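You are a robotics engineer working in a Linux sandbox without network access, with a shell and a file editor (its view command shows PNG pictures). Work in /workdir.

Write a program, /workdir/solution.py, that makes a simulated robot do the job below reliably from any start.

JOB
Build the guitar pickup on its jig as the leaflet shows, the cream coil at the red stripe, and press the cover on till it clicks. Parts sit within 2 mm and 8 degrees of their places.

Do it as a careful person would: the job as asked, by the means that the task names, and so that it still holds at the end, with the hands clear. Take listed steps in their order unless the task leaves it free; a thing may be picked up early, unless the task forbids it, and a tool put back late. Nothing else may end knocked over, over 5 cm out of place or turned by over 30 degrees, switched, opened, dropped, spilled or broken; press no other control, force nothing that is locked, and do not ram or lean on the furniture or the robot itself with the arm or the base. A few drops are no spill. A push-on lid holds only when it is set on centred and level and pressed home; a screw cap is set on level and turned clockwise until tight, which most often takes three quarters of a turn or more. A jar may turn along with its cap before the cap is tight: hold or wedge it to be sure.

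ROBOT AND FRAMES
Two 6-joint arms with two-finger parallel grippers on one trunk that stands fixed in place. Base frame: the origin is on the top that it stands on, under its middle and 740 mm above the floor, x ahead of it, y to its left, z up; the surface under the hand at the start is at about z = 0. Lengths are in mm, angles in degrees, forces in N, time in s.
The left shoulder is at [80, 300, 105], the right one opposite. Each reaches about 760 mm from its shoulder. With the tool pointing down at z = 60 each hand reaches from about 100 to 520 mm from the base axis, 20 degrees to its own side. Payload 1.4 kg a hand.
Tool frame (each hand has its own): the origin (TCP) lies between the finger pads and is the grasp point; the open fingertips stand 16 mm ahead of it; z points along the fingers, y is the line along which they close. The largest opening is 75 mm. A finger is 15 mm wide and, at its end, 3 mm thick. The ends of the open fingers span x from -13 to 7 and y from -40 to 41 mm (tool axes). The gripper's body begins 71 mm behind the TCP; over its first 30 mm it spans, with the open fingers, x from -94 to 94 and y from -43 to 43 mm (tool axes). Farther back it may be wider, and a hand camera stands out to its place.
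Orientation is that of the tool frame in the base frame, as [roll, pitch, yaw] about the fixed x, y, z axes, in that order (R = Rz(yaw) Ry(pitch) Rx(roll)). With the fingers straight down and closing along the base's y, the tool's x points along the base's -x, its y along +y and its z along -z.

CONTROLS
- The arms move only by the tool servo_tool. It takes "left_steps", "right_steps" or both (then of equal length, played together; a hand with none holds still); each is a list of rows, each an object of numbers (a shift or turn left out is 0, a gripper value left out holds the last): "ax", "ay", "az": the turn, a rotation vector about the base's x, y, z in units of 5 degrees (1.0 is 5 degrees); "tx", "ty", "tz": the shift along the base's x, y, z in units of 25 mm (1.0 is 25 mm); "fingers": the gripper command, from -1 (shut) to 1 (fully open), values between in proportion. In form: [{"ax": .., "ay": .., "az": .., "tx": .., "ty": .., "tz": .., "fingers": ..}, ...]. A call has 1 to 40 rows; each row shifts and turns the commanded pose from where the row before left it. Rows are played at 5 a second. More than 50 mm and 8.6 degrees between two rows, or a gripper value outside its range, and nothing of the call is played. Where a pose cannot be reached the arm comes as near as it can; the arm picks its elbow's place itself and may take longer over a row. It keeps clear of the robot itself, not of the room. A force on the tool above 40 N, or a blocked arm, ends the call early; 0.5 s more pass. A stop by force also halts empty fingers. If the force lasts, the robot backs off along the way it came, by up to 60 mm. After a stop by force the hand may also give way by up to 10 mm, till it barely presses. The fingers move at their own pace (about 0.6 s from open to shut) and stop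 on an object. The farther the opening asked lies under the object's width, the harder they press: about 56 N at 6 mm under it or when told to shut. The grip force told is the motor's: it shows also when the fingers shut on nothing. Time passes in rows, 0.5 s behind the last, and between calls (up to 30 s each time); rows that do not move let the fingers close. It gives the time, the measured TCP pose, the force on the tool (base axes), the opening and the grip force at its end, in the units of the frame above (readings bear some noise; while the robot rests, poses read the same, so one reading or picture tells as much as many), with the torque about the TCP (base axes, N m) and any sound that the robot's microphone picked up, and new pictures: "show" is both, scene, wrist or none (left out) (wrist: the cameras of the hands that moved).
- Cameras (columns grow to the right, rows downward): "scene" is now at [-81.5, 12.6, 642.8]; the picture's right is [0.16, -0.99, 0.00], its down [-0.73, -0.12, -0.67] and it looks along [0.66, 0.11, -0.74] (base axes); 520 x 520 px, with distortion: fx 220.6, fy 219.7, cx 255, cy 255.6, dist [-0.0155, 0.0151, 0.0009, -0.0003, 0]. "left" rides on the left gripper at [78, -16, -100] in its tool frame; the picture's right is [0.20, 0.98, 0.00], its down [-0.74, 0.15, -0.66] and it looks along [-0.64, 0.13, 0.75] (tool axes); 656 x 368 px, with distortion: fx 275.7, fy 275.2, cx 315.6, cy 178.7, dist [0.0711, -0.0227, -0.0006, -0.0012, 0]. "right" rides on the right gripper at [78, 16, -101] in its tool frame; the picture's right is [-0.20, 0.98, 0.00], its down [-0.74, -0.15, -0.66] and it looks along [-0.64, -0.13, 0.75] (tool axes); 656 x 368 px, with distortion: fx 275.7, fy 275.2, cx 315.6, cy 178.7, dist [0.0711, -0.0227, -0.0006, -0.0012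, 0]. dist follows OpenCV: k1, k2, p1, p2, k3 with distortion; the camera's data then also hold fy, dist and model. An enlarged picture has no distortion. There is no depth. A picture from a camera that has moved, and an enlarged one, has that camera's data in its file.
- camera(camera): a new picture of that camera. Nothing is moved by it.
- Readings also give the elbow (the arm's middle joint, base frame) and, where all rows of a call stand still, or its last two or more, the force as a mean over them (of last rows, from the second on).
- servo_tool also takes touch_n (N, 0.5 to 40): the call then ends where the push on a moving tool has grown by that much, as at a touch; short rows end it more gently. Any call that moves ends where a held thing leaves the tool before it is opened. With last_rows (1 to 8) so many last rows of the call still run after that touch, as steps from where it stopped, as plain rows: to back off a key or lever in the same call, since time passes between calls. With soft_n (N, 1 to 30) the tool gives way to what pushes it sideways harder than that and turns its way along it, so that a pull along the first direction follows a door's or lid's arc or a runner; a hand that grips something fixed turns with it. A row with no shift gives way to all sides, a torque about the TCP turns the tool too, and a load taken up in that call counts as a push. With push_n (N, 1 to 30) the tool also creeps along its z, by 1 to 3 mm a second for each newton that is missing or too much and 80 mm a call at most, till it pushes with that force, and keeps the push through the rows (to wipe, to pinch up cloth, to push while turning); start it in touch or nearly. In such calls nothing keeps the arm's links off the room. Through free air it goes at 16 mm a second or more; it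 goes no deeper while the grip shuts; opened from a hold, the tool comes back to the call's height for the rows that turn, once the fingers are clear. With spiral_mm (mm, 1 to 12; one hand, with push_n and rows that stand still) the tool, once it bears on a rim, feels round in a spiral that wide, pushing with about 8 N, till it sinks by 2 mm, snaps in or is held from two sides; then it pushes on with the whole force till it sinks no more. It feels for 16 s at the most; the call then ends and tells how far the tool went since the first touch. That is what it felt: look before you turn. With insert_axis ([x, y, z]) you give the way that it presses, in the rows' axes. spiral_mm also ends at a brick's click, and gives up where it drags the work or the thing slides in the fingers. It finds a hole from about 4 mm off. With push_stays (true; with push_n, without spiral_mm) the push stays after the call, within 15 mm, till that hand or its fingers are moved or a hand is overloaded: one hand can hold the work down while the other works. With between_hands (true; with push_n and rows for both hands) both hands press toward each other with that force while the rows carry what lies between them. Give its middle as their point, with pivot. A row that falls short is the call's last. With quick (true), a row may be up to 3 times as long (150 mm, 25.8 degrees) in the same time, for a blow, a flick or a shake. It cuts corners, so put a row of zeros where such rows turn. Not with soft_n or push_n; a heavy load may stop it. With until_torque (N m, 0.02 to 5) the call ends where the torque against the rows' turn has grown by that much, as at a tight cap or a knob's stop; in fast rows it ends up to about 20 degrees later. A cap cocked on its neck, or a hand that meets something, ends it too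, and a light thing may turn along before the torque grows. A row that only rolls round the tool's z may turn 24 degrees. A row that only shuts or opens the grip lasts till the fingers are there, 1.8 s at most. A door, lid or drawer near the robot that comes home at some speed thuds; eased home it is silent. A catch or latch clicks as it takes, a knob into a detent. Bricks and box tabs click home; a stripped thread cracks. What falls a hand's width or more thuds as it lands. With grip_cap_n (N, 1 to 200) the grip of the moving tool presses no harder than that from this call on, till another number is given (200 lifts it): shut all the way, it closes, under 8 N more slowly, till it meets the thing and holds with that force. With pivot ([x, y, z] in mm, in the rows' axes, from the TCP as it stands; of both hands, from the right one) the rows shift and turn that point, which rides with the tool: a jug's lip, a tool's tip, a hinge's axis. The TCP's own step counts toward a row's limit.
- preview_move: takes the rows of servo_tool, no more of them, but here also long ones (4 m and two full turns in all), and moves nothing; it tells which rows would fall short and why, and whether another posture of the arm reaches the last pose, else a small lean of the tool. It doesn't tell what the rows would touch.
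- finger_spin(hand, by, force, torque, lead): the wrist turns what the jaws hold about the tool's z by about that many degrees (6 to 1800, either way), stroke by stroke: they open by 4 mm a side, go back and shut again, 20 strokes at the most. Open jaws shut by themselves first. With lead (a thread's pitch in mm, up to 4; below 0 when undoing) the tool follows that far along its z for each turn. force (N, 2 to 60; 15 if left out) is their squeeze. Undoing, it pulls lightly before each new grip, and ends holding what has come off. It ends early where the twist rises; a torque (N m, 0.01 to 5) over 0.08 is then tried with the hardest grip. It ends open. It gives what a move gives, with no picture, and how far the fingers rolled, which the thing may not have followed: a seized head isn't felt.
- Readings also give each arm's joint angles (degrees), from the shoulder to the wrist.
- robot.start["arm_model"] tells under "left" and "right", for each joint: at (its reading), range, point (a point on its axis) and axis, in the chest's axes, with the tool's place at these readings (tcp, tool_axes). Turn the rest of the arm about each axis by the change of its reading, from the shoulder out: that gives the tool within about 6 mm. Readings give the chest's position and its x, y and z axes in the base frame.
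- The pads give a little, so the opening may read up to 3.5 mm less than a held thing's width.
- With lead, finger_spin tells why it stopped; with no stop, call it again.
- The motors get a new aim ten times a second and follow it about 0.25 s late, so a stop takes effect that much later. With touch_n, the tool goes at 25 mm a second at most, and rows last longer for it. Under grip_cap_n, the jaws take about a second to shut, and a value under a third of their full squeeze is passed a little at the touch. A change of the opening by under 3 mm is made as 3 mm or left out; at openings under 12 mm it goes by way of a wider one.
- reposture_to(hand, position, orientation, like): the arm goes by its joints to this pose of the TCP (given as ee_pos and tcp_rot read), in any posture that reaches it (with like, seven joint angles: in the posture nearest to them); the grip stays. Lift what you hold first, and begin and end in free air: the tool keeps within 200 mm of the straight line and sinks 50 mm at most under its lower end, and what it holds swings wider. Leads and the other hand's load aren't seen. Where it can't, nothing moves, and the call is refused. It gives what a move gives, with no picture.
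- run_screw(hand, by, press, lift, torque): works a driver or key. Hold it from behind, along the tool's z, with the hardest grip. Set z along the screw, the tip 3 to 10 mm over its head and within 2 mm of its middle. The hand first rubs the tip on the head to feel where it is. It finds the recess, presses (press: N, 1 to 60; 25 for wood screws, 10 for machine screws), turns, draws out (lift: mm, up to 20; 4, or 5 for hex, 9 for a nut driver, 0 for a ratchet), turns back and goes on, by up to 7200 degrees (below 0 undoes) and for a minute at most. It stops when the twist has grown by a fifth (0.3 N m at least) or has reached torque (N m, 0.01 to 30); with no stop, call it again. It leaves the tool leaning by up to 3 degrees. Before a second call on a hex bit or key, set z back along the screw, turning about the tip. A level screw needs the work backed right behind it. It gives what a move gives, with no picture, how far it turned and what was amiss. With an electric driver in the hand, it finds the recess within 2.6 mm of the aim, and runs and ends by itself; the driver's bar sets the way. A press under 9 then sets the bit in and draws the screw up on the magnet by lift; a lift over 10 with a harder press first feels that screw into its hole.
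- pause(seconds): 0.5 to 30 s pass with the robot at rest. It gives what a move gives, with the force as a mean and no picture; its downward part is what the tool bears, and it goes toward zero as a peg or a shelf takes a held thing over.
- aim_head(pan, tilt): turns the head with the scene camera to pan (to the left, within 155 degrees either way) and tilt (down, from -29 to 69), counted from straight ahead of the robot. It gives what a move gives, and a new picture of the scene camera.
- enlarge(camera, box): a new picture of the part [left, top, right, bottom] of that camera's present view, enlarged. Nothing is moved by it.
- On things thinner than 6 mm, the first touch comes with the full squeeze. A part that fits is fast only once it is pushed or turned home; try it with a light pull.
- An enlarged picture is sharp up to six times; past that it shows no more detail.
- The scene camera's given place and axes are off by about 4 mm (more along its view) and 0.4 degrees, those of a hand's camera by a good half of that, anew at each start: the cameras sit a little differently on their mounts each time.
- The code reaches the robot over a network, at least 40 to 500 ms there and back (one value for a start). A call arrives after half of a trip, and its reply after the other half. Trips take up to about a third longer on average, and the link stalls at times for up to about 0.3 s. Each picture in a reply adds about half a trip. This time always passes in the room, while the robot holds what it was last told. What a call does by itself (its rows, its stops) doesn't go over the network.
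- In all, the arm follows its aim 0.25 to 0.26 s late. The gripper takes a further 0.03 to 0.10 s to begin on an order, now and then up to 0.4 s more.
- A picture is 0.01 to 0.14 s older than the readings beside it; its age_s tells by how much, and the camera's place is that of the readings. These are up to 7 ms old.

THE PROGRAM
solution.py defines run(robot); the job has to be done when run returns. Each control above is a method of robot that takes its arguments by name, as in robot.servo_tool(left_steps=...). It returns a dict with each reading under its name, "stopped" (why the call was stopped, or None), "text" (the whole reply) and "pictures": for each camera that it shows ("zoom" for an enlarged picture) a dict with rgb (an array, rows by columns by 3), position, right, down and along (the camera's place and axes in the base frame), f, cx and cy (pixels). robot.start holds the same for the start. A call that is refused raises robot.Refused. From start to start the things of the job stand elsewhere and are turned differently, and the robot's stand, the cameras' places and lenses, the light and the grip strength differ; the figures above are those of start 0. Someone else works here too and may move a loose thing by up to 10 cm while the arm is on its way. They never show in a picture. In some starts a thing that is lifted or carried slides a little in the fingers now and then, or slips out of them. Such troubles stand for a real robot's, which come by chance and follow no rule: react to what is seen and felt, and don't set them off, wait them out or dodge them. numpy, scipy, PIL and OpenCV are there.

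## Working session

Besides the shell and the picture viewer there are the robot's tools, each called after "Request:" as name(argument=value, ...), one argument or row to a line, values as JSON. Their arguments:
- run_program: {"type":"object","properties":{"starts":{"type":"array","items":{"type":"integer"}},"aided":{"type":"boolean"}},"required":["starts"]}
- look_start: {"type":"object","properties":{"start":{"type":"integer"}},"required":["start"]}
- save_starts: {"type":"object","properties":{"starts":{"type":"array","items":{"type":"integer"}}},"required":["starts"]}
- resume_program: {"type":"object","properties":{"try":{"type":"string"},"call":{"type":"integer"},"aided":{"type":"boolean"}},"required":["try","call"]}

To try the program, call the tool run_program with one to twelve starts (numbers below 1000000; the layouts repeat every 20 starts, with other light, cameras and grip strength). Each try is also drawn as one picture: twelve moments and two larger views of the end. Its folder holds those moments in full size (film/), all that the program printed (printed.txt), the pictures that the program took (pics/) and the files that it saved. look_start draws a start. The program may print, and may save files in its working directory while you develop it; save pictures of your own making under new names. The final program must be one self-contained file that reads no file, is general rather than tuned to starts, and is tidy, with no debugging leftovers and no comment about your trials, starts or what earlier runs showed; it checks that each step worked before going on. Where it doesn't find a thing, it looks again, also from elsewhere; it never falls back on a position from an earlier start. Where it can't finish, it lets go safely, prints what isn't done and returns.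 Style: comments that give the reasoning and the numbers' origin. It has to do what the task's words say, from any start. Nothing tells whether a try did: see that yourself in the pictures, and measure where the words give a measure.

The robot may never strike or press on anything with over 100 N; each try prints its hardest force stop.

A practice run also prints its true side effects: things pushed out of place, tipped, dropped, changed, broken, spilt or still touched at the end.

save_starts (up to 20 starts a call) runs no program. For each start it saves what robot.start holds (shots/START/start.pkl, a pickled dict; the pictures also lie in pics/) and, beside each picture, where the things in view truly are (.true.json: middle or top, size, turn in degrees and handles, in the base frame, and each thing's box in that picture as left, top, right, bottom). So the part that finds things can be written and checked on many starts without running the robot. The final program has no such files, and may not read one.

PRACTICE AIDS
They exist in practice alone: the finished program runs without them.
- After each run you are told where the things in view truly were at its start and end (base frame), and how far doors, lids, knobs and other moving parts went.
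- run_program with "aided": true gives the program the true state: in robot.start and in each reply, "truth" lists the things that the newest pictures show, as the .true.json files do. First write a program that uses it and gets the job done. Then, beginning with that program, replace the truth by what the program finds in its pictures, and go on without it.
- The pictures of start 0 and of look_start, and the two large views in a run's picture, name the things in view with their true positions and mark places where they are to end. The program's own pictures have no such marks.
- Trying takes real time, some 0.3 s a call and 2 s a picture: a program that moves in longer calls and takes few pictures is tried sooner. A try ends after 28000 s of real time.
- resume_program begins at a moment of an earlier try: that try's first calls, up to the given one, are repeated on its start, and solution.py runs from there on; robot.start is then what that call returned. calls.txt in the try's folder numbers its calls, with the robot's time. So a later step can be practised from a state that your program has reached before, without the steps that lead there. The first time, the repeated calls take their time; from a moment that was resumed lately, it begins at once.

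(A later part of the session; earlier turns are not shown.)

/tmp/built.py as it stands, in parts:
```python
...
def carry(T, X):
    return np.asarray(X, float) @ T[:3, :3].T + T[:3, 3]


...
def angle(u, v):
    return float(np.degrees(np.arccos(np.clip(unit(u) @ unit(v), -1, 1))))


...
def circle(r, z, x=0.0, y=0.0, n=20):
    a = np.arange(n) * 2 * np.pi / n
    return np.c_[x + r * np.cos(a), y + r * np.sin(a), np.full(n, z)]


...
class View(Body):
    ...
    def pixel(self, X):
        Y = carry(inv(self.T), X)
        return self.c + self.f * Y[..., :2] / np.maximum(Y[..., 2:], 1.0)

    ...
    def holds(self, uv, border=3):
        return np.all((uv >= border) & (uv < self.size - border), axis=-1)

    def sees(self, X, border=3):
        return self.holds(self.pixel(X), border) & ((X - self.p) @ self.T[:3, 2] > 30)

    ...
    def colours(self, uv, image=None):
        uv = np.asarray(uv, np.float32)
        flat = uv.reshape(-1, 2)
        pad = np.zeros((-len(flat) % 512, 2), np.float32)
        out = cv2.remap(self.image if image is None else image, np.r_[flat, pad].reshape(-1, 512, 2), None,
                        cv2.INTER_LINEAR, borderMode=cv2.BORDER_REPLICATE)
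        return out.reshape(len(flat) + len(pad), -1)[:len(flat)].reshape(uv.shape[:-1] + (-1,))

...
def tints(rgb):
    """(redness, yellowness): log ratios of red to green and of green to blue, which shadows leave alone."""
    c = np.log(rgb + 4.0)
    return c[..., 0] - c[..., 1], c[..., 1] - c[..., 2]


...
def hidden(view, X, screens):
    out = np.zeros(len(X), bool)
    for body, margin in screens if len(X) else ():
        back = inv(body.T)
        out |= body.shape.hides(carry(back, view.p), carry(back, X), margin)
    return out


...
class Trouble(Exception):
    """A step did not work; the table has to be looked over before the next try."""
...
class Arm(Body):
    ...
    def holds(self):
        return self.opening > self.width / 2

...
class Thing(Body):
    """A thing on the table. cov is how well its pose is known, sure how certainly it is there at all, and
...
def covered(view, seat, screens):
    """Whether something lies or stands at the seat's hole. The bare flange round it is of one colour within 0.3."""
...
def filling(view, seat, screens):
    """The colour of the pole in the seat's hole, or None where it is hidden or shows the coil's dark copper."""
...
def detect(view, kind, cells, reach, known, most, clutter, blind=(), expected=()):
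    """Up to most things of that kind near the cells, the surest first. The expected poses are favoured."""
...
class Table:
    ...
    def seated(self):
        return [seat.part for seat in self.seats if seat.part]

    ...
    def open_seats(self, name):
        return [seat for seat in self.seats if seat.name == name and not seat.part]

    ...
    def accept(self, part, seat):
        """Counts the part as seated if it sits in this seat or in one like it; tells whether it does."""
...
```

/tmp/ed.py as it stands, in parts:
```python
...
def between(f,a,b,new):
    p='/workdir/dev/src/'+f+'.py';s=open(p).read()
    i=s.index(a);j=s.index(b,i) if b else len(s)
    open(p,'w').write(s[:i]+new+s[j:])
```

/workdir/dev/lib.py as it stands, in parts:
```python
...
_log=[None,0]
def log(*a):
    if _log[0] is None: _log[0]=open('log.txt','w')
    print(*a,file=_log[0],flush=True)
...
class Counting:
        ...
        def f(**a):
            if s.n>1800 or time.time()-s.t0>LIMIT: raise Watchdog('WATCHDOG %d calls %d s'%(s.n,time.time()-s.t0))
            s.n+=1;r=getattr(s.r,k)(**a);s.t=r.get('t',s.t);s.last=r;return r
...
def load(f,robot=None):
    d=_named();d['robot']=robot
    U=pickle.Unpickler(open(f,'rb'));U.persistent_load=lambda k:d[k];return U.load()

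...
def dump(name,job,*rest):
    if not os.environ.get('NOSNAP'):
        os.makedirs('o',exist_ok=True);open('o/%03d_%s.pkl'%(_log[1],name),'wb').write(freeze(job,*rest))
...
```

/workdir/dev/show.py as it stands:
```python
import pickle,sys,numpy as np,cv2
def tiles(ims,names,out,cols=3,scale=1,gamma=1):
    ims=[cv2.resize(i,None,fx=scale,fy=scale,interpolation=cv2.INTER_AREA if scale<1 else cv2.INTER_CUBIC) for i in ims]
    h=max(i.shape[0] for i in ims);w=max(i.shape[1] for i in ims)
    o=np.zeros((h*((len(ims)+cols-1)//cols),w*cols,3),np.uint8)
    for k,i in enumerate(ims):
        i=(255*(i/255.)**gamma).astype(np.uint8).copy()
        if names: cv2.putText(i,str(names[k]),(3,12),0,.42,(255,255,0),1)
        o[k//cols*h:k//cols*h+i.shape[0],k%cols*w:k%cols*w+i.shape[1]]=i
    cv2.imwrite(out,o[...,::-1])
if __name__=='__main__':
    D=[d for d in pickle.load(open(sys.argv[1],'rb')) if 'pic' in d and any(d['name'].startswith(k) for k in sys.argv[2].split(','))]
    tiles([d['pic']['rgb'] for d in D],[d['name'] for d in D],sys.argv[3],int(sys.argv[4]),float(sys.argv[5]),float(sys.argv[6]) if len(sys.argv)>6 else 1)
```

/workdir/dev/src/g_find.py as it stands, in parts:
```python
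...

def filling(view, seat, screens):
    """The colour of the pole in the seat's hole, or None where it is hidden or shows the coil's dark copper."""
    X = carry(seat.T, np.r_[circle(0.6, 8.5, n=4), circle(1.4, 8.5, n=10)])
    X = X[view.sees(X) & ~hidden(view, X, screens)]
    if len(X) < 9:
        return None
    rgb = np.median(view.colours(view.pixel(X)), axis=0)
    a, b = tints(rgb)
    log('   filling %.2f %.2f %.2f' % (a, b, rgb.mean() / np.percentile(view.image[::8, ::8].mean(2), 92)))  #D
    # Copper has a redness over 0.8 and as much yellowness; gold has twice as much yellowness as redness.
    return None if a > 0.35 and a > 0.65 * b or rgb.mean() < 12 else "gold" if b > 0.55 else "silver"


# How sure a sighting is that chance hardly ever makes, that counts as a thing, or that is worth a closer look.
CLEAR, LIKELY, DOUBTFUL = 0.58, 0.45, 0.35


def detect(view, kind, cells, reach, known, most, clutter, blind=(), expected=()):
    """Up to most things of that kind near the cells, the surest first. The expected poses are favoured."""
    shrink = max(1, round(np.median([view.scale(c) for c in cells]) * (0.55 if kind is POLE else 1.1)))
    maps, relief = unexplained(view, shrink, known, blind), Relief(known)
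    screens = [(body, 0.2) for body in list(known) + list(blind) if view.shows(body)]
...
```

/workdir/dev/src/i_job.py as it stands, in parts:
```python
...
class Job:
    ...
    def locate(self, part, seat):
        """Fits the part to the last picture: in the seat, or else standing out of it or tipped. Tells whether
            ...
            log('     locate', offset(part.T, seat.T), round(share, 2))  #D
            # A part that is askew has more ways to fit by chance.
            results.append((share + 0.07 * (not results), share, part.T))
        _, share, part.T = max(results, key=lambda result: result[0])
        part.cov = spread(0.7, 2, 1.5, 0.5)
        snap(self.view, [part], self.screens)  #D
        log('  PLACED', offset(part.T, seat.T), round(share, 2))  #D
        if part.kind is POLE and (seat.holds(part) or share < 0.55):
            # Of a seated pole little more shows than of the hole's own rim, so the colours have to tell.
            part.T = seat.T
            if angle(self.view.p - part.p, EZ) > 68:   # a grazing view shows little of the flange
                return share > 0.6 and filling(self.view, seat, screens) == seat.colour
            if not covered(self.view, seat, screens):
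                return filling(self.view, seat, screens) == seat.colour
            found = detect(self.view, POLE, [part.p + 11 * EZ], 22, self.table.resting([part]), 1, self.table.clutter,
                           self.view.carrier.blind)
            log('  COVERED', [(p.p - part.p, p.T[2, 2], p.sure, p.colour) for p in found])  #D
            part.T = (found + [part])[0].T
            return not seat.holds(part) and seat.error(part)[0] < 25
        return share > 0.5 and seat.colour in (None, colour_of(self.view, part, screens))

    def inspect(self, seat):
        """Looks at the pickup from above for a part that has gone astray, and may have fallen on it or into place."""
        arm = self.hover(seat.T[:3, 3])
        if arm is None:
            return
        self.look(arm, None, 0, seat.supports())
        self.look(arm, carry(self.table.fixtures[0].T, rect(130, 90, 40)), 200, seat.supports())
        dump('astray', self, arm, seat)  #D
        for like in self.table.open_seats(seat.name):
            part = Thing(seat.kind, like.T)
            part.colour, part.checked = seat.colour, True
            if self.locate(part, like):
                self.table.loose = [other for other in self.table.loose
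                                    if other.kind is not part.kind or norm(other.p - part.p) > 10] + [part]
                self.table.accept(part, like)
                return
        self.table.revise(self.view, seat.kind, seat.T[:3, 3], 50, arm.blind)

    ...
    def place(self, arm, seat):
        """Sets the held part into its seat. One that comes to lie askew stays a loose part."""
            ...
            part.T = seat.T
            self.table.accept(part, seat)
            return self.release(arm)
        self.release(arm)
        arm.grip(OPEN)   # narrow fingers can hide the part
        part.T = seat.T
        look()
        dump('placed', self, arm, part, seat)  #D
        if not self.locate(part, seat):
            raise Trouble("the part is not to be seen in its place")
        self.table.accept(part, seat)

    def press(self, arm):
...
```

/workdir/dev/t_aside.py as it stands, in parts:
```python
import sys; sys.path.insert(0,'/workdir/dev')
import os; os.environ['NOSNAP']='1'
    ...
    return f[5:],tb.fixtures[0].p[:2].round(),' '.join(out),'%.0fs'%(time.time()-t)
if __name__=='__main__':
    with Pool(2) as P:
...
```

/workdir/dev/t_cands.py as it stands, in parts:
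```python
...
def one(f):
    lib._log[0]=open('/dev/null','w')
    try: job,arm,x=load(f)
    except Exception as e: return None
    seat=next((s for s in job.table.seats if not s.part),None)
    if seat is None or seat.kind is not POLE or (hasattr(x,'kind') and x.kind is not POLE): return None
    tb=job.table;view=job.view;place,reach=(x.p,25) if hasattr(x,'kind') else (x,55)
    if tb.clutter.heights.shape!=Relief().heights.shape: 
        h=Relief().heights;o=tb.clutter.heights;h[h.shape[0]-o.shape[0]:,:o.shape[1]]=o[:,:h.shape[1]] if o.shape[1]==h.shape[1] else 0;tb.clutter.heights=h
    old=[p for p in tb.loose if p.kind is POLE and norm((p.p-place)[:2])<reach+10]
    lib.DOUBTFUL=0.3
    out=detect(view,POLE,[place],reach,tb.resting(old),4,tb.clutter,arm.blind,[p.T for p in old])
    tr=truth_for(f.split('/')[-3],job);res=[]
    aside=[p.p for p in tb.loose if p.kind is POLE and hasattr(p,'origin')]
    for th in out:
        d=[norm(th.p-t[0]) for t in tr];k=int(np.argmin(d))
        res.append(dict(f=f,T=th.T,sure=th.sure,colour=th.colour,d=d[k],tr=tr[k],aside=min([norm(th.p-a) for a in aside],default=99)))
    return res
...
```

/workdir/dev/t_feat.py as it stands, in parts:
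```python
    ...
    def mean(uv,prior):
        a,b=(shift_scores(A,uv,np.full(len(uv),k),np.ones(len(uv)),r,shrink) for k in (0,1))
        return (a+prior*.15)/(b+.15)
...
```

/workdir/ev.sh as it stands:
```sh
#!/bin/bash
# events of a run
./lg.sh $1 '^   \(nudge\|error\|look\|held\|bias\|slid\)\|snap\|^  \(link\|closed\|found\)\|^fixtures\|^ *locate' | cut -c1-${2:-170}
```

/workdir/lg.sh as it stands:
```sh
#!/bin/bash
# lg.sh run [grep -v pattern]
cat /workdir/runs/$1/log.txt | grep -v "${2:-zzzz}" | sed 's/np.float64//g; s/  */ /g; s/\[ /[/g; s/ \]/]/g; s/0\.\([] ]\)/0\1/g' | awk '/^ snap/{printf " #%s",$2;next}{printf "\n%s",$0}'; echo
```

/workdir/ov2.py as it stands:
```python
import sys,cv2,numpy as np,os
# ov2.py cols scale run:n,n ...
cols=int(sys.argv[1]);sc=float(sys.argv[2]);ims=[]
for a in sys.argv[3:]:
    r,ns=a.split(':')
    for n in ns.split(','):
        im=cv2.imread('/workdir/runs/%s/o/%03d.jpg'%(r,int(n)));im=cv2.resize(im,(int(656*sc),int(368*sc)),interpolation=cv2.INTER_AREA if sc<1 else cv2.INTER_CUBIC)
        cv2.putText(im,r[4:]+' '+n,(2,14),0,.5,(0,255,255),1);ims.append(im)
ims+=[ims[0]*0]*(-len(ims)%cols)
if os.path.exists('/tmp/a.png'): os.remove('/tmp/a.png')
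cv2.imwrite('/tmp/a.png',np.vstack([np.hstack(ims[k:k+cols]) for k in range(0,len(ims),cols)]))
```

```bash
cd /workdir; awk '/== 8 silver pole try 0/,/== 9 silver pole try 0/' runs/033_start6/log.txt | grep -v "nudge\|error\|look\|bias\|held" | cut -c1-160 | tail -50 | tr '\n' '|' | sed 's/ \+/ /g'; echo; awk '/== 11 silver pole try 0/,/== 12 gold pole try 0/' runs/033_start17/log.txt | grep -v "nudge\|error\|look\|bias\|held" | cut -c1-160 | tail -22| tr '\n' '|' | sed 's/ \+/ /g'; echo;  awk '/== 14 gold pole try 0/,/== 15 gold pole try 0/' runs/034_start9/log.txt | grep -v "nudge\|error\|look\|bias\|held" | cut -c1-160 | tail -42| tr '\n' '|' | sed 's/ \+/ /g'
```

```text
== 8 silver pole try 0 call 270 t 415.9 cpu 52|NO GRIP; inspecting [ 393.57 -233.19 8.79]| snap 119| snap 120| revised True [ 6.49 -9.55 -6.42 74.45 -9.63 34.35] [('silver', np.float64(0.53), np.float32(0.0))]| snap 121|== 8 silver pole try 1 call 274 t 431.6 cpu 56|grip pole [ 400.06 -242.74 2.38] [-0.87 0.5 0. ] True right cost 4.2 4.76 11.76 tool [-0.99 0.16 0. -0.09 -0.57 -0.82]| snap 122| snap 123| snap 124| snap 125| snap 126| snap 127| closed 3.2 4.76| snap 128| link [-0.09 0. 0.94 -1.08 0.14 -0.76] 0.54| snap 129| snap 130| snap 131| snap 132| snap 133| snap 134| snap 135| locate [ 0. -0.01 -0.09 0.01 0. -0. ] 0.23| locate [-0.01 0.03 2.68 -0.08 -0.03 -0. ] 0.24| locate [-0.01 0.02 4.98 -0.05 -0.02 0. ] 0.19| locate [-0.02 0.04 7.49 -0.12 -0.03 -0. ] 0.3| locate [-0.01 0.02 9.83 -0. 0.01 -0. ] 0.29| locate [-0. 0.01 12.65 0. 0. -0. ] 0.35| snap 136| PLACED [-0. 0.01 12.65 0. 0. -0. ] 0.35| COVERED []|TROUBLE the part is not to be seen in its place call 313|== 8 silver pole try 2 call 313 t 492.0 cpu 63|fixtures jig 0.79/209 pole_board 0.93/447 coil_board 0.83/364 [ 0. -0. -0.06 0.14 0.17 -0.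 ]|MAP co 0.84 pog0.81 pog0.66 pog0.63 pog0.60 pog0.58 pos0.57 pos0.56 pos0.56 pog0.53 pos0.46 pos0.40| snap 137| snap 138| snap 139| locate [ 0. -0. 0. 0.01 0. 0. ] 0.23| locate [ 0.01 -0.02 2.48 0.05 0.02 0. ] 0.25| locate [ 0. -0. 4.98 0.01 0. 0. ] 0.25| locate [-0. 0.02 7.61 -0.04 0.01 -0. ] 0.28| locate [ 0. 0.02 10.17 -0.03 0.02 -0.01] 0.18| locate [-0.02 0.03 12.33 -0.03 -0.04 -0.01] 0.27| snap 140| PLACED [ 0. -0. 0. 0.01 0. 0. ] 0.23| filling 0.19 0.28 0.90|== 9 silver pole try 0 call 328 t 515.9 cpu 70|
 snap 182| snap 183| snap 184| closed 3.2 4.76| snap 185| link [ 0.96 -0.27 0.12 0.38 -0.71 0.39] 0.84| snap 186| snap 187| snap 188| snap 189| snap 190| snap 191| locate [ 0.04 0.03 -0.13 -0.03 0.21 -0. ] 0.6| locate [-0. -0. 2.49 0. 0. -0. ] 0.1| locate [-0. -0. 4.83 -0. -0.01 -0. ] 0.08| locate [ 0.02 0.01 7.91 -0. 0.04 0. ] 0.15| locate [ 0.01 0.01 9.98 0.01 -0.01 0. ] 0.06| locate [-0. -0. 12.28 -0.01 0.01 -0. ] 0.15| snap 192| PLACED [ 0.04 0.03 -0.13 -0.03 0.21 -0. ] 0.6| filling 0.11 0.12 0.80|== 12 gold pole try 0 call 427 t 590.2 cpu 73|
 revised True [ 0.03 0.14 0.01 -0. -0.01 -2.77] [('gold', np.float64(0.5), np.float32(1.42))]| snap 217|== 14 gold pole try 2 call 531 t 729.3 cpu 118|grip pole [301.07 84.62 53.39] [-0. 1. -0.] True right cost 3.6 4.76 11.76 tool [-0.44 -0.9 -0. 0.45 -0.22 -0.87]| snap 218| snap 219| snap 220| snap 221| snap 222| snap 223| closed 0.0 4.76|TROUBLE the fingers have not closed on the part call 548|== 14 gold pole try 3 call 548 t 768.0 cpu 127|fixtures jig 0.81/215 pole_board 0.94/447 coil_board 0.80/364 [ 0. 0. -0.75 -0.19 0.06 0. ]|MAP co 0.81 pog0.74 pog0.66 pog0.61 pos0.40 pog0.37 pos0.36| snap 224|grip pole [223.34 -29.81 9. ] [0. 0. 1.] True left cost 0.6 4.76 11.76 tool [ 0.97 -0.26 0. -0.04 -0.13 -0.99]| snap 225|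 snap 226| revised True [ 0.16 0.53 -0.01 -0.06 -0.02 -0.08] [('gold', np.float64(0.75), np.float32(1.14))]| snap 227| snap 228| snap 229| snap 230| closed 3.2 4.76| snap 231| link [-0.09 -0.26 -0.8 0.37 0.13 -0.03] 0.9| snap 232| slid? [-0. 0.02 -0.02 -0.49 0.27 0.07] 0.68 27| snap 233| snap 234| snap 235| locate [-0.01 -0.01 0.04 0.05 -0.05 -0. ] 0.83| locate [-0.03 0.02 1.78 -0.08 -0.1 -0. ] 0.36| locate [-0.01 -0.03 5.22 0.09 0.01 -0. ] 0.26| locate [-0.01 -0.01 7.41 -0.01 -0.01 -0. ] 0.2| locate [-0.04 -0.02 9.38 0.04 -0.12 -0. ] 0.27| locate [-0.01 -0.03 12.77 0.02 0.04 -0. ] 0.3| snap 236| PLACED [-0.01 -0.01 0.04 0.05 -0.05 -0. ] 0.83| filling 0.40 1.54 0.42|== 15 gold pole try 0 call 591 t 820.6 cpu 139|
```

```bash
cd /workdir; python3 ov2.py 3 1.0 033_start6:135,139,140; ./ev.sh 033_start6 150 | tail -32
```

```text
== 17 gold pole try 31 call 673 t 1031.8 cpu 122
ASTRAY [28.3 4.94 85.53 87.48 87.81 -10.31] [100.37 9.56 -8.12 -5.63 0.61 1.22] 50.60449086764365
TROUBLE the arm has not followed call 675
== 17 gold pole try 32 call 675 t 1034.3 cpu 122
ASTRAY [28.34 5.38 85.16 87.31 87.8 -10.07] [100.4 9.99 -8.49 -5.8 0.6 1.46] 50.93740678969574
TROUBLE the arm has not followed call 677
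== 17 gold pole try 33 call 677 t 1036.8 cpu 122
ASTRAY [28.21 5.42 84.97 87.34 87.87 -10.19] [100.28 10.03 -8.67 -5.77 0.68 1.34] 50.96815105817683
TROUBLE the arm has not followed call 679
== 17 gold pole try 34 call 679 t 1039.2 cpu 122
ASTRAY [28.29 5.47 85.04 87.44 87.81 -10.32] [100.35 10.08 -8.6 -5.67 0.61 1.21] 50.80834518974763
TROUBLE the arm has not followed call 681
== 17 gold pole try 35 call 681 t 1041.7 cpu 122
ASTRAY [28.34 3.29 87.1 87.56 87.9 -10.47] [100.41 7.9 -6.55 -5.56 0.7 1.06] 50.036201681074346
TROUBLE the arm has not followed call 683
== 17 gold pole try 36 call 683 t 1044.4 cpu 122
ASTRAY [28.65 3.78 87.15 87.44 87.78 -10.26] [100.72 8.39 -6.5 -5.68 0.59 1.27] 50.16555112066631
TROUBLE the arm has not followed call 685
== 17 gold pole try 37 call 685 t 1047.2 cpu 122
ASTRAY [28.26 5.31 85.17 87.27 87.78 -10.15] [100.32 9.92 -8.47 -5.84 0.58 1.38] 51.019525897309364
TROUBLE the arm has not followed call 687
== 17 gold pole try 38 call 687 t 1049.7 cpu 122
ASTRAY [28.25 5.53 85.12 87.3 87.81 -10.26] [100.32 10.14 -8.52 -5.81 0.61 1.28] 51.00187678469851
TROUBLE the arm has not followed call 689
== 17 gold pole try 39 call 689 t 1052.1 cpu 122
ASTRAY [28.12 5.31 85.05 87.19 87.83 -10.28] [100.19 9.92 -8.59 -5.93 0.64 1.25] 51.227184823136554
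TROUBLE the arm has not followed call 691
== 17 gold pole try 40 call 691 t 1054.6 cpu 122
ASTRAY [28.51 4.98 85.37 87.09 87.82 -10.2] [100.57 9.59 -8.28 -6.02 0.63 1.33] 51.281545117668344
ASTRAY [28.47 4.71 86.19 87.14 87.83 -10.14] [100.53 9.32 -7.45 -5.97 0.64 1.39] 50.93005411373622
ASTRAY [28.16 5.15 85.21 87.4 87.77 -10.35] [100.23 9.76 -8.44 -5.71 0.57 1.19] 50.83161168594769
END ['gold pole', 'cover'] 1062.1 cpu 123 MB 461
```

View /tmp/a.png

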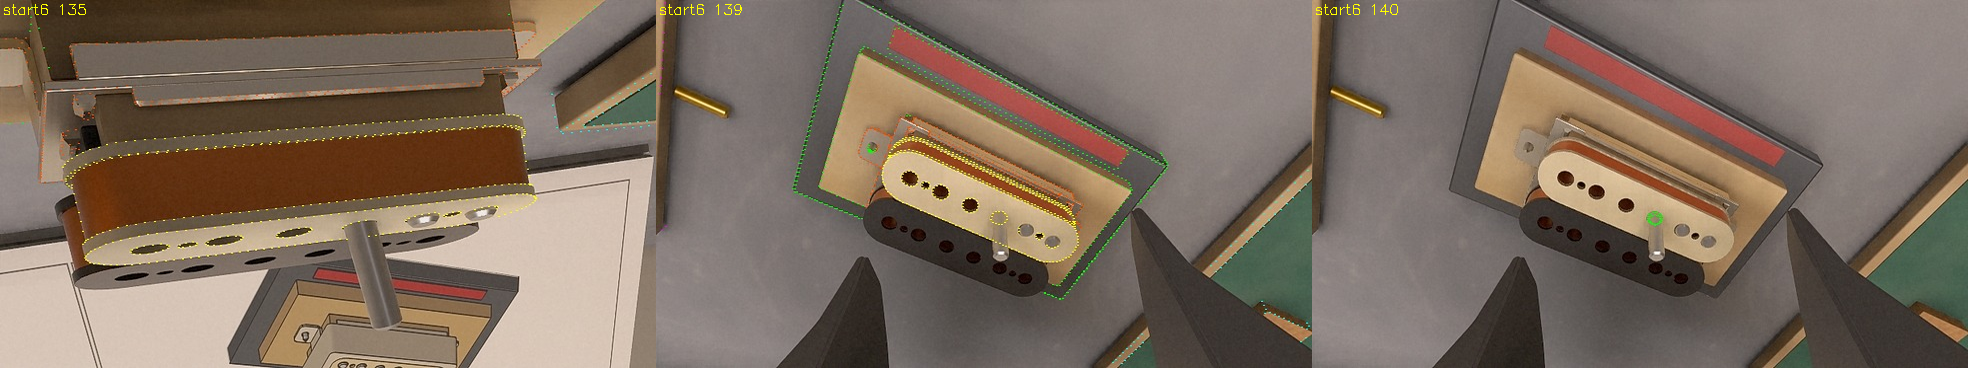

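```bash
cd /workdir; cp -r dev/src /tmp/src_backup_0030; cat > /tmp/e1.py <<'E'
import sys; sys.path.insert(0,'/workdir/dev'); from ed import *
between('g_find','def filling(view, seat, screens):','# How sure a sighting is','''def filling(view, seat, screens):
    """What shows in the seat's hole: the coil's dark "copper", a pole's colour, or white "glare" off a pole's end.
    None where the hole is hidden, or where the view grazes it and sees only its rim."""
    X = carry(seat.T, np.r_[circle(0.6, 8.5, n=4), circle(1.4, 8.5, n=10)])
    X = X[view.sees(X) & ~hidden(view, X, [screen for screen in screens if screen[0] is not seat.part])]
    if len(X) < 9 or grazes(view, seat):
        return None
    rgb = np.median(view.colours(view.pixel(X)), axis=0)
    a, b = tints(rgb)
    log('   filling %.2f %.2f %.2f' % (a, b, rgb.mean() / np.percentile(view.image[::8, ::8].mean(2), 92))) if not seat.part else 0  #D
    # Copper has a redness over 0.8 and as much yellowness; gold has twice as much yellowness as redness.
    if a > 0.35 and a > 0.65 * b or rgb.mean() < 10:
        return "copper"
    return "gold" if b > 0.55 else "glare" if rgb.max() > 230 else "silver"


def grazes(view, seat):
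    return angle(view.p - seat.T[:3, 3], EZ) > 68


''')
between('i_job','''            # Of a seated pole little more shows''','''            found = detect(self.view, POLE''','''            # Of a seated pole little more shows than of the hole's own rim, so the colours have to agree. They can't
            # tell alone: a pole that stands before the hole mirrors the flange.
            seated, part.T = seat.holds(part) and share > 0.42, seat.T
            if grazes(self.view, seat):
                return seated and share > 0.6
            if seated and not covered(self.view, seat, screens):
                return filling(self.view, seat, screens) in (seat.colour, "glare")
''')
sub('i_job','''    def inspect(self, seat):
        """Looks at the pickup from above for a part that has gone astray, and may have fallen on it or into place."""''','''    def recount(self):
        """Opens those seats again whose holes the last picture shows to be empty."""
        for seat in self.table.seats:
            if seat.kind is POLE and seat.part and filling(self.view, seat, self.screens) == "copper":
                log('EMPTY AGAIN', self.table.seats.index(seat))  #D
                seat.part, self.table.empty = None, []

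    def inspect(self, seat):
        """Looks at the pickup from above for a part that has gone astray, and may have fallen on it or into place."""''')
sub('i_job','''        dump('astray', self, arm, seat)  #D
''','''        dump('astray', self, arm, seat)  #D
        self.recount()
''')
sub('i_job','''        if not self.locate(part, seat):
            raise Trouble("the part is not to be seen in its place")
        self.table.accept(part, seat)
''','''        self.recount()
        if not self.locate(part, seat):
            raise Trouble("the part is not to be seen in its place")
        self.table.accept(part, seat)
        if part.kind is POLE and not self.table.open_seats(seat.name):   # the step is done if a second view agrees
            self.inspect(seat)
''')
E
python3 /tmp/e1.py; cat > /tmp/t4.py <<'E'
import sys; sys.path.insert(0,'/workdir/dev')
import os;os.environ['NOSNAP']='1'
from lib import *
import lib
from multiprocessing import Pool
def one(f):
    lib._log[0]=open('/dev/null','w')
    d=load(f);job,arm,seat=d[0],d[1],d[-1]
    if seat.kind is not POLE: return
    if len(d)==4: part=d[2]
    else: part=Thing(POLE,seat.T);part.colour=seat.colour
    n=len(job.table.seated());job.recount();t=time.time()
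    ok=job.locate(part,seat)
    return f[5:-4],job.table.seats.index(seat),n-len(job.table.seated()),ok,bool(seat.holds(part)),(part.p-seat.T[:3,3]).round(1).tolist(),round(float(part.T[2,2]),2),round(angle(job.view.p-seat.T[:3,3],EZ)),round(time.time()-t,1)
if __name__=='__main__':
    with Pool(2) as P: R=[r for r in P.map(one,sorted(glob.glob('runs/03[3-5]*/o/*placed.pkl')+glob.glob('runs/03[3-5]*/o/*astray.pkl'))) if r]
    print(len(R))
    for r in R:
        if r[2] or not(r[3] and r[4]): print(*r)
E
time python3 /tmp/t4.py
```

```text
224
033_start17/o/177_placed 11 0 True False [4.9, 5.2, 10.4] 0.0 23 0.6
033_start6/o/135_placed 8 0 False True [0.0, 0.0, 0.0] 1.0 76 0.1
033_start6/o/139_astray 8 0 True False [1.7, 1.6, 17.0] 1.0 29 0.6
034_start2/o/247_placed 13 0 False True [0.0, 0.0, 0.0] 1.0 26 0.7
034_start4/o/256_placed 16 0 False True [0.0, 0.0, 0.0] 1.0 30 0.6
034_start5/o/251_placed 16 0 True False [5.5, 4.8, 10.3] -0.0 31 1.0
034_start5/o/267_placed 16 0 False True [0.0, 0.0, 0.0] 1.0 81 0.1
034_start5/o/271_astray 16 0 False True [0.0, 0.0, 0.0] 1.0 29 0.1
034_start6/o/221_placed 12 0 False True [0.0, 0.0, 0.0] 1.0 22 0.1
034_start6/o/225_astray 12 0 False True [0.0, 0.0, 0.0] 1.0 29 0.1
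034_start9/o/212_placed 14 0 True False [-5.5, 1.9, 10.6] -0.0 29 0.6
034_start9/o/251_placed 15 0 False True [0.0, 0.0, 0.0] 1.0 29 0.5
035_start11/o/196_placed 11 0 True False [-0.3, -4.3, 17.0] 1.0 23 0.6
035_start11/o/210_placed 12 1 True True [0.0, 0.0, 0.0] 1.0 32 0.1
035_start11/o/238_placed 14 1 True True [0.0, 0.0, 0.0] 1.0 31 0.1
035_start11/o/290_placed 15 1 True True [0.0, 0.0, 0.0] 1.0 14 0.1
035_start11/o/294_astray 15 1 True True [0.0, 0.0, 0.0] 1.0 30 0.1
035_start11/o/327_placed 16 1 True True [0.0, 0.0, 0.0] 1.0 12 0.1
035_start11/o/331_astray 16 1 True True [0.0, 0.0, 0.0] 1.0 29 0.1
035_start13/o/222_placed 13 0 True False [4.9, -4.9, 10.3] -0.0 30 0.8
035_start13/o/289_placed 15 0 False True [0.0, 0.0, 0.0] 1.0 26 0.5
035_start14/o/296_astray 11 0 False True [0.0, 0.0, 0.0] 1.0 29 0.1
real	0m15.116s
user	0m26.097s
sys	0m0.977s
```

```bash
cd /workdir; cat dev/src/d_arm.py
```

```text
# ---------------------------------------------------------------- an arm

JOINTS = [0, 1, 3, 4, 5, 6]   # the readings' third joint is a dummy
BASE, SHOULDER, ELBOW, PITCH, YAW, ROLL = range(6)
OPEN = 75.0
DOUBT = 1.5                   # degrees by which a joint's reading is off, where nothing more is known
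MAST = np.array([10, 0])      # where the scene camera's mast stands


class Trouble(Exception):
    """A step did not work; the table has to be looked over before the next try."""


def tool_down(yaw=0.0, lean=0.0):
    """Fingers down, closing along the base's y turned by yaw; a lean above 0 lowers the camera."""
    return turn([0, 0, 180 + yaw]) @ turn([180, 0, 0]) @ turn([0, -lean, 0])


def row_of(d):
    return dict(zip(("tx", "ty", "tz", "ax", "ay", "az"), d / np.repeat([25, 5], 3)))


class Arm(Body):
    """One arm, driven joint by joint. T is the tool's true pose, as well as it is known.

    The true joint angles differ from the read ones by bias, which the hand's camera keeps up to date."""

    def __init__(self, robot, hand):
        super().__init__(np.eye(4))
        self.robot, self.hand = robot, hand
        model, chest = robot.start["arm_model"][hand], np.array(robot.start["chest position"]).round()
        self.axes = unit(np.array(model["axis"])[JOINTS])
        self.points = np.array(model["point"])[JOINTS] + chest
        self.zero, self.limits = np.array(model["at"])[JOINTS], np.array(model["range"])[JOINTS]
        self.home = pose(Rotation.from_matrix(np.array(model["tool_axes"]).T).as_matrix(), model["tcp"] + chest)
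        self.bias, self.doubt = np.zeros(6), np.eye(6) * DOUBT ** 2
        self.anchor = self.bias   # the bias that the last good landmarks gave
        # The friction bands in degrees: [for a push, for a pulse][going up in angle, going down][joint].
        self.band = np.tile([[[0.7, 1.4, 0.9, 0.7, 0.7, 0.7]], [[0.8, 1.8, 1.0, 0.8, 0.8, 0.75]]], (1, 2, 1))
        self.fingers = [Body(np.eye(4), shape, self) for shape in FINGERS]
        self.blind = self.fingers + [Body(np.eye(4), PALM, self)]   # what of the hand is in its camera's way
        self.held, self.taken, self.width, self.pictures = None, None, 0.0, 0
        self.adrift, self.clicked = False, False
        self.q = np.array(robot.start[hand + "_joint angles"])[JOINTS]
        self.note(robot.start)
        self.aim = self.q.copy()
        self.lens = View(robot.start["pictures"][hand])
        self.told_mount = inv(self.chain(self.q)[0]) @ self.lens.told
        self.mount = self.told_mount

    def frames(self, q):
        """The tool's pose at these joint angles, and each joint's axis and a point on it."""
        T, axes, points = np.eye(4), [], []
        for axis, point, by in zip(self.axes, self.points, q - self.zero):
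            axes.append(T[:3, :3] @ axis)
            points.append(carry(T, point))
            R = turn(axis * by)
            T = T @ pose(R, point - R @ point)
        return T @ self.home, np.array(axes), np.array(points)

    def chain(self, q):
        """The tool's pose at these joint angles, and its nudge per degree of each joint."""
        T, axes, points = self.frames(q)
        return T, np.r_[np.radians(cross(axes, T[:3, 3] - points)).T, axes.T]

    def solve(self, T, q):
        """The joint angles near q that give pose T, or None."""
        for _ in range(25):
            now, J = self.chain(q)
            step = np.linalg.lstsq(J, offset(T, now), rcond=1e-5)[0]
            q = q + step * min(1.0, 25 / max(np.abs(step).max(), 1e-9))
            if np.abs(step).max() < 2e-3:
                return q if norm(offset(T, now)) < 0.1 else None
        return None

    def posture(self, T, margin=3.0):
        """True joint angles for pose T with the elbow up and that margin to all limits, or None."""
        out = T[:2, 3] - self.points[BASE, :2]
        q = np.array([heading(out) * self.axes[BASE, 2], 20, 90, 60, 90, 0])
        now, J = self.chain(q)
        q[5] = np.clip(offset(T, now)[3:] @ J[3:, 5], -150, 150)
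        q = self.solve(T, q)
        if q is None or np.minimum(q - self.bias - self.limits[:, 0], self.limits[:, 1] - q + self.bias).min() < margin:
            return None
        return q

    def room(self, q):
        """How far the arm is from where the robot would stop it, to keep clear of its upper arm, its column and
        the camera's mast. The distances were fitted to what preview_move allows; they hold for the read angles."""
        T, _, points = self.frames(q - self.bias)
        upper, column = points[[SHOULDER, ELBOW]], points[BASE] * [1, 1, 0] + np.outer((0, 70), EZ)
        body, nose, camera, tcp = carry(T, [(-44, 0, -50), (-44, 0, 0), (78, self.mount[1, 3], -160), (0, 0, 0)])
        return min(beside(body, *upper) - 115, beside(nose, *upper) - 92, beside(camera, *upper) - 77,
                   beside(body, *column) - 146, beside(tcp, *column) - 96, norm(body[:2] - MAST) - 146,
                   beside(MAST, *points[[ELBOW, PITCH], :2]) - 120)

    def note(self, reply):
        """Takes a reply's readings. The pose is read finer than the joint angles, so they come from it."""
        h, before = self.hand, self.q
        R = Rotation.from_euler("xyz", reply[h + "_tcp_rot"], degrees=True).as_matrix()
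        self.q = np.array(reply[h + "_joint angles"])[JOINTS]
        self.read(pose(R, reply[h + "_ee_pos"]))
        self.opening, self.time = reply[h + "_grip_width"], reply["t"]
        heard = " ".join(line for line in reply["text"].splitlines() if line.startswith("heard"))
        self.clicked |= "snap" in heard or "click" in heard
        if heard: log('HEARD', heard)  #D
        for side, finger in zip(SIGNS, self.fingers):
            finger.link = at(y=side * max(self.opening, 0) / 2)
        # The bias drifts with the posture; the readings are good to 0.06 degrees; the base's gears have play.
        gone = np.abs(self.q - before)
        self.doubt += np.eye(6) * (min(0.012 * gone.max(), 0.6) ** 2 + 0.05 ** 2)
        self.doubt[BASE, BASE] += (0.3 * (gone[BASE] > 0.15) + min(0.012 * gone[BASE], 0.6)) ** 2
        return reply

    def read(self, T):
        q = self.solve(T, self.q)
        self.q = self.q if q is None else q
        self.T, self.J = self.chain(self.q + self.bias)

    def play(self, aims, opening=None, **options):
        """One row for each of these joint aims, or more where a row would be too long."""
        rows, ends, todo = [], [self.aim], [q.clip(self.limits[:, 0] + 0.3, self.limits[:, 1] - 0.3) for q in aims[::-1]]
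        while todo:
            d = offset(self.chain(todo[-1])[0], self.chain(ends[-1])[0])
            if norm(d[:3]) > 49 or norm(d[3:]) > 8.5:
                todo.append((todo[-1] + ends[-1]) / 2)
            else:
                ends.append(np.array(todo.pop()))
                rows.append(row_of(d))
        if opening is not None:
            rows[0]["fingers"] = 2 * opening / OPEN - 1
        for k in range(0, len(rows), 40):
            reply = self.note(self.robot.servo_tool(**{self.hand + "_steps": rows[k:k + 40]}, **options))
            self.aim = ends[min(k + 40, len(rows))]
            # Friction leaves a joint 3 degrees off at the most; more means that the robot has held it back.
            if reply["stopped"]:
                log('STOPPED', reply['stopped'], self.opening, reply[self.hand + '_force'], self.q - self.aim)  #D
                self.resync()
                raise Trouble(reply["stopped"])
            if np.abs(self.q - self.aim).max() > 5 and not self.adrift:
                log('ASTRAY', self.q, self.q - self.aim, self.room(self.q + self.bias))  #D
                # Rows may not get it out again, so it goes back by its joints, some rows along the way it came.
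                self.resync(ends[max(0, norm(np.array(ends) - self.q).argmin() - 4)])
                raise Trouble("the arm has not followed")
        if self.held and not self.holds():
            raise Trouble("the part has slipped out")
        return reply

    def holds(self):
        return self.opening > self.width / 2

    def steps(self, a, b, shift=35.0, spin=7.5):
        """Joint aims from a to b, about that many mm and degrees apart at the most."""
        d = self.chain((a + b) / 2)[1] @ (b - a)
        n = int(max(1, np.ceil(max(norm(d[:3]) / shift, norm(d[3:]) / spin, np.abs(b - a).max() / 11))))
        return [a + (b - a) * k / n for k in range(1, n + 1)]

    def resync(self, back=None):
        """A stopped call leaves the motors' aim unknown. An absolute move sets it, to the present posture
        unless one to go back to is given and can be reached."""
        for q in [back] * (back is not None) + [self.q]:
            T, self.aim = self.chain(q)[0], q.copy()
            angles = Rotation.from_matrix(T[:3, :3]).as_euler("xyz", degrees=True)
            try:
                self.note(self.robot.reposture_to(hand=self.hand, position=T[:3, 3].tolist(),
                                                  orientation=angles.tolist(), like=np.insert(q, 2, 0).tolist()))
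            except self.robot.Refused:
                log('RESYNC REFUSED')  #D
                self.adrift = True
            else:
                self.adrift = False
                return

    def lead(self, way, brief=False):
        """How far the aim has to lead each joint, the way that it is to go, before friction lets go."""
        return np.sign(way) * self.band[np.broadcast_to(brief, 6).astype(int), (way < 0).astype(int), range(6)]

    def follow(self, path, opening=None):
        """Goes through these true joint angles, with the aim leading by most of the friction."""
        aims, before = [], self.q
        for q in path:
            q = q - self.bias
            way = np.where(np.abs(q - before) > 0.3, q - before, 0)
            aims += [step + 0.8 * self.lead(way) for step in self.steps(before, q)]
            before = q
        return self.play(aims + [aims[-1], before], opening)

    def nudge(self, dq, pace=0.8, learn=True, together=False):
        """Moves the joints by dq, pace degrees a row. A joint follows a brief pulse by half of what exceeds
        its friction band and a longer push by all of it; the bands are learned from what nudges achieve."""
        q, brief = self.q, np.abs(dq) < 0.55
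        if together:
            brief[:] = brief.all()
        # A joint that is to stay keeps its aim, or it would creep on under its load.
        start, lead = np.where(dq, q, self.aim), self.lead(dq, brief)
        end = start + dq + (dq != 0) * (self.band[0, 0] - self.band[0, 1]) / 2
        n = 0 if brief.all() else int(np.ceil(np.abs(dq).max() / pace))
        aims = [start + ~brief * (lead + dq * min(1, k / n)) for k in range(1, n + 2) if n]
        if dq[brief].any():
            aims.append(np.where(brief, start + lead + 2 * dq, end))
        reply = self.play(aims + [end])
        short = (dq - (self.q - q)) * np.sign(dq) * np.where(brief, 2, 1)
        for j in np.flatnonzero(dq) if learn else ():
            k = int(brief[j]), int(dq[j] < 0), j
            self.band[k] = np.clip(self.band[k] + np.clip(0.5 * short[j], -0.3, 0.3), 0.2, 3.0 if j == SHOULDER else 2.0)
        log('   nudge', dq, 'got', self.q - q);note_band(self, q, dq, brief, lead, learn)  #D
        return reply

    def grip(self, opening, **options):
        return self.play([self.aim] * 3, opening, **options)

    def trust(self, cov):
        """Takes over the pose T that a picture has corrected, with twice its covariance: older pictures fade."""
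        q = self.solve(self.T, self.q + self.bias)
        if q is not None:
            back = np.linalg.inv(self.J)
            sizes, ways = np.linalg.eigh(2 * back @ cov @ back.T)
            self.bias, self.doubt = q - self.q, ways * sizes.clip(1e-6, DOUBT ** 2) @ ways.T
        self.T, self.J = self.chain(self.q + self.bias)

    def rise(self, q, link=np.eye(4)):
        """Joint steps that lift a point of the hand by 1 mm. The shoulder does it alone where its arc is
        steep, for the other joints then stay stuck and the path is known; else the wrist helps. Close to
        the base the shoulder has no lever, and the hand backs off along its own axis."""
        T, J = self.chain(q)
        J = np.r_[J[:3] + np.radians(cross(J[3:].T, T[:3, :3] @ link[:3, 3])).T, J[3:]]
        out = (T[:3, 3] - self.points[BASE]) * [1, 1, 0]
        radial, v = unit(out) @ J[:3], np.zeros(6)
        if norm(out) < 140:
            team = [SHOULDER, ELBOW, PITCH]
            v[team] = np.linalg.solve([radial[team], J[2, team], np.ones(3)], [unit(out) @ T[:3, 2] / T[2, 2], 1, 0])
        else:
            team, slope = [SHOULDER, PITCH], radial[SHOULDER] / J[2, SHOULDER]
            v[team] = np.linalg.solve([radial[team], J[2, team]], [slope if abs(slope) < 0.33 else 0, 1])
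        return np.where(np.abs(v) < 1e-6, 0, v)

    def picture(self, points=None, least=110):
        """An enlarged picture round these points; all of the view without any."""
        self.lens.T = self.T @ self.mount
        view = View(self.robot.enlarge(camera=self.hand, box=self.lens.box(points, least))["pictures"]["zoom"])
        # Where the camera is told to sit on the hand is averaged, for each reading is noisy by 0.3 mm.
        self.pictures += 1
        told = inv(self.chain(self.q)[0]) @ view.told
        self.told_mount = nudged(self.told_mount, offset(told, self.told_mount) / min(self.pictures + 1, 25))
        self.read(view.told @ inv(self.told_mount))
        view.carrier, view.link = self, self.mount
        return view

    def calibrate(self):
        """Finds how the camera sits on the hand (off by 2.5 mm, 0.25 degrees) from the open fingers."""
        view = self.picture(carry(self.T, np.r_[rect(30, 96, -12, x=-9), rect(14, 90, TIP + 4)]))
        fit = seek(view, view, spread(2.5, 0.25), self.fingers, ())
        self.mount = view.link
        log('mount', self.hand, offset(self.mount, self.told_mount), [round(fit.share[f], 2) for f in self.fingers])  #D
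        return min(fit.share[finger] for finger in self.fingers) > 0.4
```

```bash
cd /workdir; cat dev/src/f_plan.py; grep -l "CRASH" runs/03*/log.txt
```

```text
# ---------------------------------------------------------------- choosing a grip

def finger_points(side):
    """Points round one finger, closer together toward its tip."""
    out = []
    for back in (0, 2, 4.5, 7, 10, 14, 19, 24, 30, 36, 43, 50, 58, 67, 77, 87):
        width, thick = 11 + 0.92 * back, np.interp(back, (0, 27.3, 36.5, 87), (3.2, 8.15, 11.7, 28))
        for x in FINGER_EDGE - np.linspace(0, width, int(width / (2.2 + back / 12)) + 2):
            out += [(x, side * y, TIP - back) for y in (0.4, thick)]
    return np.array(out)


FINGER_POINTS = [finger_points(side) for side in SIGNS]
# The gripper's body as the manual gives it, the wrist behind it, and the camera's box on either side.
BULK = np.array([(x, y, -71.0) for x in np.linspace(-94, 8, 9) for y in np.linspace(-48, 48, 9)]
                + [(x, y, z) for x in (-94, -44, 8) for y in (-48, 0, 48) for z in (-101, -160, -240)]
                + [(x, y, z) for x in (62, 78, 94) for y in np.linspace(-30, 30, 6) for z in (-85, -115)])
TIPS = at(z=TIP)
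SIGHT = np.array([-78, 0, 100 + TIP])   # from the camera to the fingertips


def hand_points(opening):
    """Points on the hand, and how much room each needs beyond the fingertips' own: errors of 1.5 degrees
    grow with the distance from the tips, and the bulk's points lie far apart."""
    X = np.concatenate([P + side * opening / 2 * EY for side, P in zip(SIGNS, FINGER_POINTS)] + [BULK])
    need = 0.026 * norm(X * [1, 0, 1] - TIP * EZ)
    need[-len(BULK):] += 4
    return X, need


def clearance(X, bodies):
    """Distance of points from the table and the bodies."""
    return np.min([X[:, 2]] + [body.gap(X) for body in bodies], axis=0)


def pose_cost(arm, T, opening, bodies, lenience=0.0):
    """What it costs to come down to this pose of the tool, or None where that can't be done."""
    X, need = hand_points(opening)
    need -= lenience
    if (clearance(carry(T, X), bodies) - need).min() < 0:
        return None
    q = arm.posture(T)
    if q is None or q[ELBOW] < 14 or (own := arm.room(q)) < -5 * lenience:
        return None
    # The way in is checked from 1.5 mm up, so that the surface under the tips doesn't count as tight.
    v = arm.rise(q, TIPS)
    room = min((clearance(carry(arm.chain(q + h * v)[0], X), bodies) - need).min() for h in (1.5, 8, 18))
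    if room < 0.5:
        return None
    to_limits = np.minimum(q - arm.limits[:, 0], arm.limits[:, 1] - q)
    # A stretched arm has the most friction, and the wrist has to follow the shoulder near the base.
    return (2 * max(0, 1.9 - room) + 0.4 * max(0, 15 - own) + 0.25 * np.maximum(0, 12 - to_limits).sum()
            + 0.05 * max(0, 50 - q[ELBOW]) + 0.004 * abs(q[ROLL]))


class Grip:
    """A way to take a part: the tool's pose on it (link), its width there, and the opening on the way."""

    def __init__(self, link, width, opening, depth, cost):
        self.link, self.width, self.opening, self.cost = link, width, opening, cost
        self.slack = float(np.clip(depth / 4, 0.8, 1.5))   # by how much the depth may be missed
        self.arm, self.lenience, self.total = None, 0.0, np.inf   # total is the cost of taking and placing

    def settled(self, part, link):
        """The part's pose in the tool, once the closing pads have centred it and turned it to lie flat."""
        R, middle = link[:3, :3], carry(link, part.kind.middle)
        if part.kind is POLE and self.width < 10:
            R = turn(np.degrees(cross(R[:, 2], unit(R[:, 2] * [1, 0, 1])))) @ R
        elif self.width < 60:   # a coil's round ends leave it as it is
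            R = turn(np.degrees(cross(R @ self.link[:3, 1], EY))) @ R
        return pose(R, middle * [1, 0, 1] - R @ part.kind.middle)


LEANS = (0, 8, -8, 16, -16, 24, -24, 30, -30, 35, -35, 40)


def grips_of(part):
    """The ways to take the part as it lies, the handiest first."""
    kind, out = part.kind, []
    R = part.T[:3, :3]
    frames = [R]
    if kind in (MAGNET, SPACER) and not lies_flat(R) and abs(R[2, 0]) < 0.1:
        frames.insert(0, levelled(R))   # the closing pads right a bar that has rolled
    if kind is POLE:
        across = unit(cross(R[:, 2], EZ)) if abs(R[2, 2]) < 0.999 else EY
        R = np.c_[cross(across, R[:, 2]), across, R[:, 2]]
        frames = [R @ turn(yaw * EZ) for yaw in range(0, 180, 15)] if abs(R[2, 2]) > 0.7 else [R]
    middle = carry(part.T, kind.middle)
    for R, (axis, axis_cost), side in itertools.product(frames, kind.grips, SIGNS):
        top = int(np.abs(R[2]).argmax())
        if axis == top or abs(R[2, axis]) > 0.55:
            continue
        up, y = R[:, top] * np.sign(R[2, top]), side * R[:, axis]
        x = cross(y, -up)
        width, height, length = 2 * kind.half[[axis, top, 3 - axis - top]]
        depths = [d for d in kind.depths if d < height + 5 * (kind is BASEPLATE)]
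        if kind is BOBBIN and (axis, top) == (0, 1):   # round ends squirt out of pads that end above their middle
            depths = depths[:1]
        # Along a part that is short the tips may stand off its middle a little, along a long one more.
        shifts = (0, 3, -3) if length < 17.5 else (0, 3, -3, 6, -6, 9, -9) if length < 30 else (0, 10, -10)
        best = -2 if length < 5 else 0   # a standing pole shows best from near the fingers' straight edge
        for lean, (k, depth), shift, spare in itertools.product(LEANS, enumerate(depths), shifts, (3.5, 2)):
            tool = np.c_[x, y, -up] @ turn([0, -lean, 0])
            # With a lean, one corner of the tip is the lowest: that goes to the depth, nearer the middle.
            corner = FINGER_EDGE * np.clip(lean / 16, -1, 1)
            if length > 17.5 and abs(shift + 0.5 * corner) + 0.45 * abs(corner) > length / 2:
                continue   # the pads would hardly reach the part's end
            low = middle + up * (height / 2 - depth) + x * (shift + 0.5 * corner + best * (not shift))
            p = low - tool @ [corner, 0, TIP] + up * (FINGER_EDGE - abs(corner)) * abs(np.sin(np.radians(lean)))
            cost = axis_cost + abs(lean) / 16 + (lean / 35) ** 2 + 0.7 * k + abs(shift) / 3 + (3.5 - spare) / 2
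            out.append(Grip(inv(part.T) @ pose(tool, p), width, min(OPEN, width + 2 * spare), depth, cost))
    return sorted(out, key=lambda grip: grip.cost)


def rakes_of(part):
    """Grips that stand off the part's middle or askew to it, for places that a hand can't be centred on:
    one finger sweeps the part to the other."""
    out = []
    for grip, aside, twist in itertools.product(grips_of(part), (0, 14, -14, 28, -28), (0, 20, -20)):
        tips = part.T @ grip.link @ TIPS
        opening = grip.opening + 2 * abs(aside) + 0.68 * part.shape.radius * bool(twist)   # 2 sin 20 degrees
        if (aside or twist) and opening <= OPEN and grip.opening > grip.width + 5 and tips[2, 2] < -0.95:
            link = inv(part.T) @ nudged(tips, np.r_[aside * tips[:3, 1], twist * EZ]) @ inv(TIPS)
            out.append(Grip(link, grip.width, opening, 0, grip.cost + 6 + abs(aside) / 14 + abs(twist) / 15))
    return out


def sweeps_clear(part, grip, bodies):
    """Whether the closing fingers, and the part that they push before them, meet nothing."""
    T, skin = part.T @ grip.link, part.skin() + 0.5 * EZ
    way = ((T[:3, 3] - part.p) @ T[:3, 1]) * T[:3, 1]
    X = [skin + k * way for k in (0.3, 0.6, 1)]
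    X += [carry(T, hand_points(opening)[0]) for opening in np.arange(grip.width, grip.opening, 6)]
    return clearance(np.vstack(X), bodies).min() > -1


def best_place(arm, kind, link, width, goals, bodies, lenience=0.0):
    """(cost, goal, the goal's like pose) of the best way to set down a part that the tool holds at link."""
    best = None
    for goal, extra in goals:
        if best and best[0] <= extra + 0.3:
            break
        for alike in kind.alike:
            T = goal @ alike @ link
            cost = pose_cost(arm, T, width + 3, bodies, lenience) if T[2, 2] < -0.45 else None
            if cost is not None:
                # A camera that looks along the table can't tell how far off things are.
                cost += extra + angle(T[:3, 2], -EZ) / 30 + 6 * soft(angle(T[:3, :3] @ SIGHT, -EZ), 65, 80)
                if best is None or cost < best[0]:
                    best = cost, goal, alike
    return best


def repeats(T, poses):
    """How many of the poses are much like T."""
    return sum(norm(d[:3]) < 8 and norm(d[3:]) < 20 for d in (offset(T, other) for other in poses))


def plan(arms, part, goals, bodies, failed, lenience=0.0, dearest=np.inf):
    """The best grip with which some arm takes the part and sets it down at one of the goals, or None.

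    goals are (pose, cost), the cheapest first. Grips like the failed poses of the tool cost more.
    With lenience, the hand may come so many mm closer to things than is safe, and may rake."""
    best, least, good = None, np.inf, 0
    others = [body for body in bodies if body is not part]
    arms = [arm for arm in arms if norm((part.p - arm.points[BASE])[:2]) < 620]
    rakes = rakes_of(part) if lenience else []
    for grip in sorted(grips_of(part) + rakes, key=lambda grip: grip.cost):
        if grip.cost > min(least, dearest) or good >= 10:
            break
        if not any((goal @ alike @ grip.link)[2, 2] < -0.45 for goal, _ in goals for alike in part.kind.alike[:4]):
            continue
        T = part.T @ grip.link
        again = repeats(T, failed)
        for arm in arms:
            cost = pose_cost(arm, T, grip.opening, others + [part], lenience)
            if cost is None or (cost := cost + grip.cost + 2 * again ** 2) >= least:
                continue
            if grip in rakes and not sweeps_clear(part, grip, others):
                continue
            if part.kind is POLE and not lies_flat(part.T):   # a leaning pole falls at the lightest touch
                cost += 3 * (pose_cost(arm, T, grip.opening, others + [part], -2) is None)
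            place = best_place(arm, part.kind, grip.link, grip.width, goals, others, lenience)
            if place:
                good += not again
                if cost + place[0] < least:
                    best, least = grip, cost + place[0]
                    grip.arm, grip.lenience, grip.total = arm, lenience, least
    return best
runs/031_start10/log.txt
```

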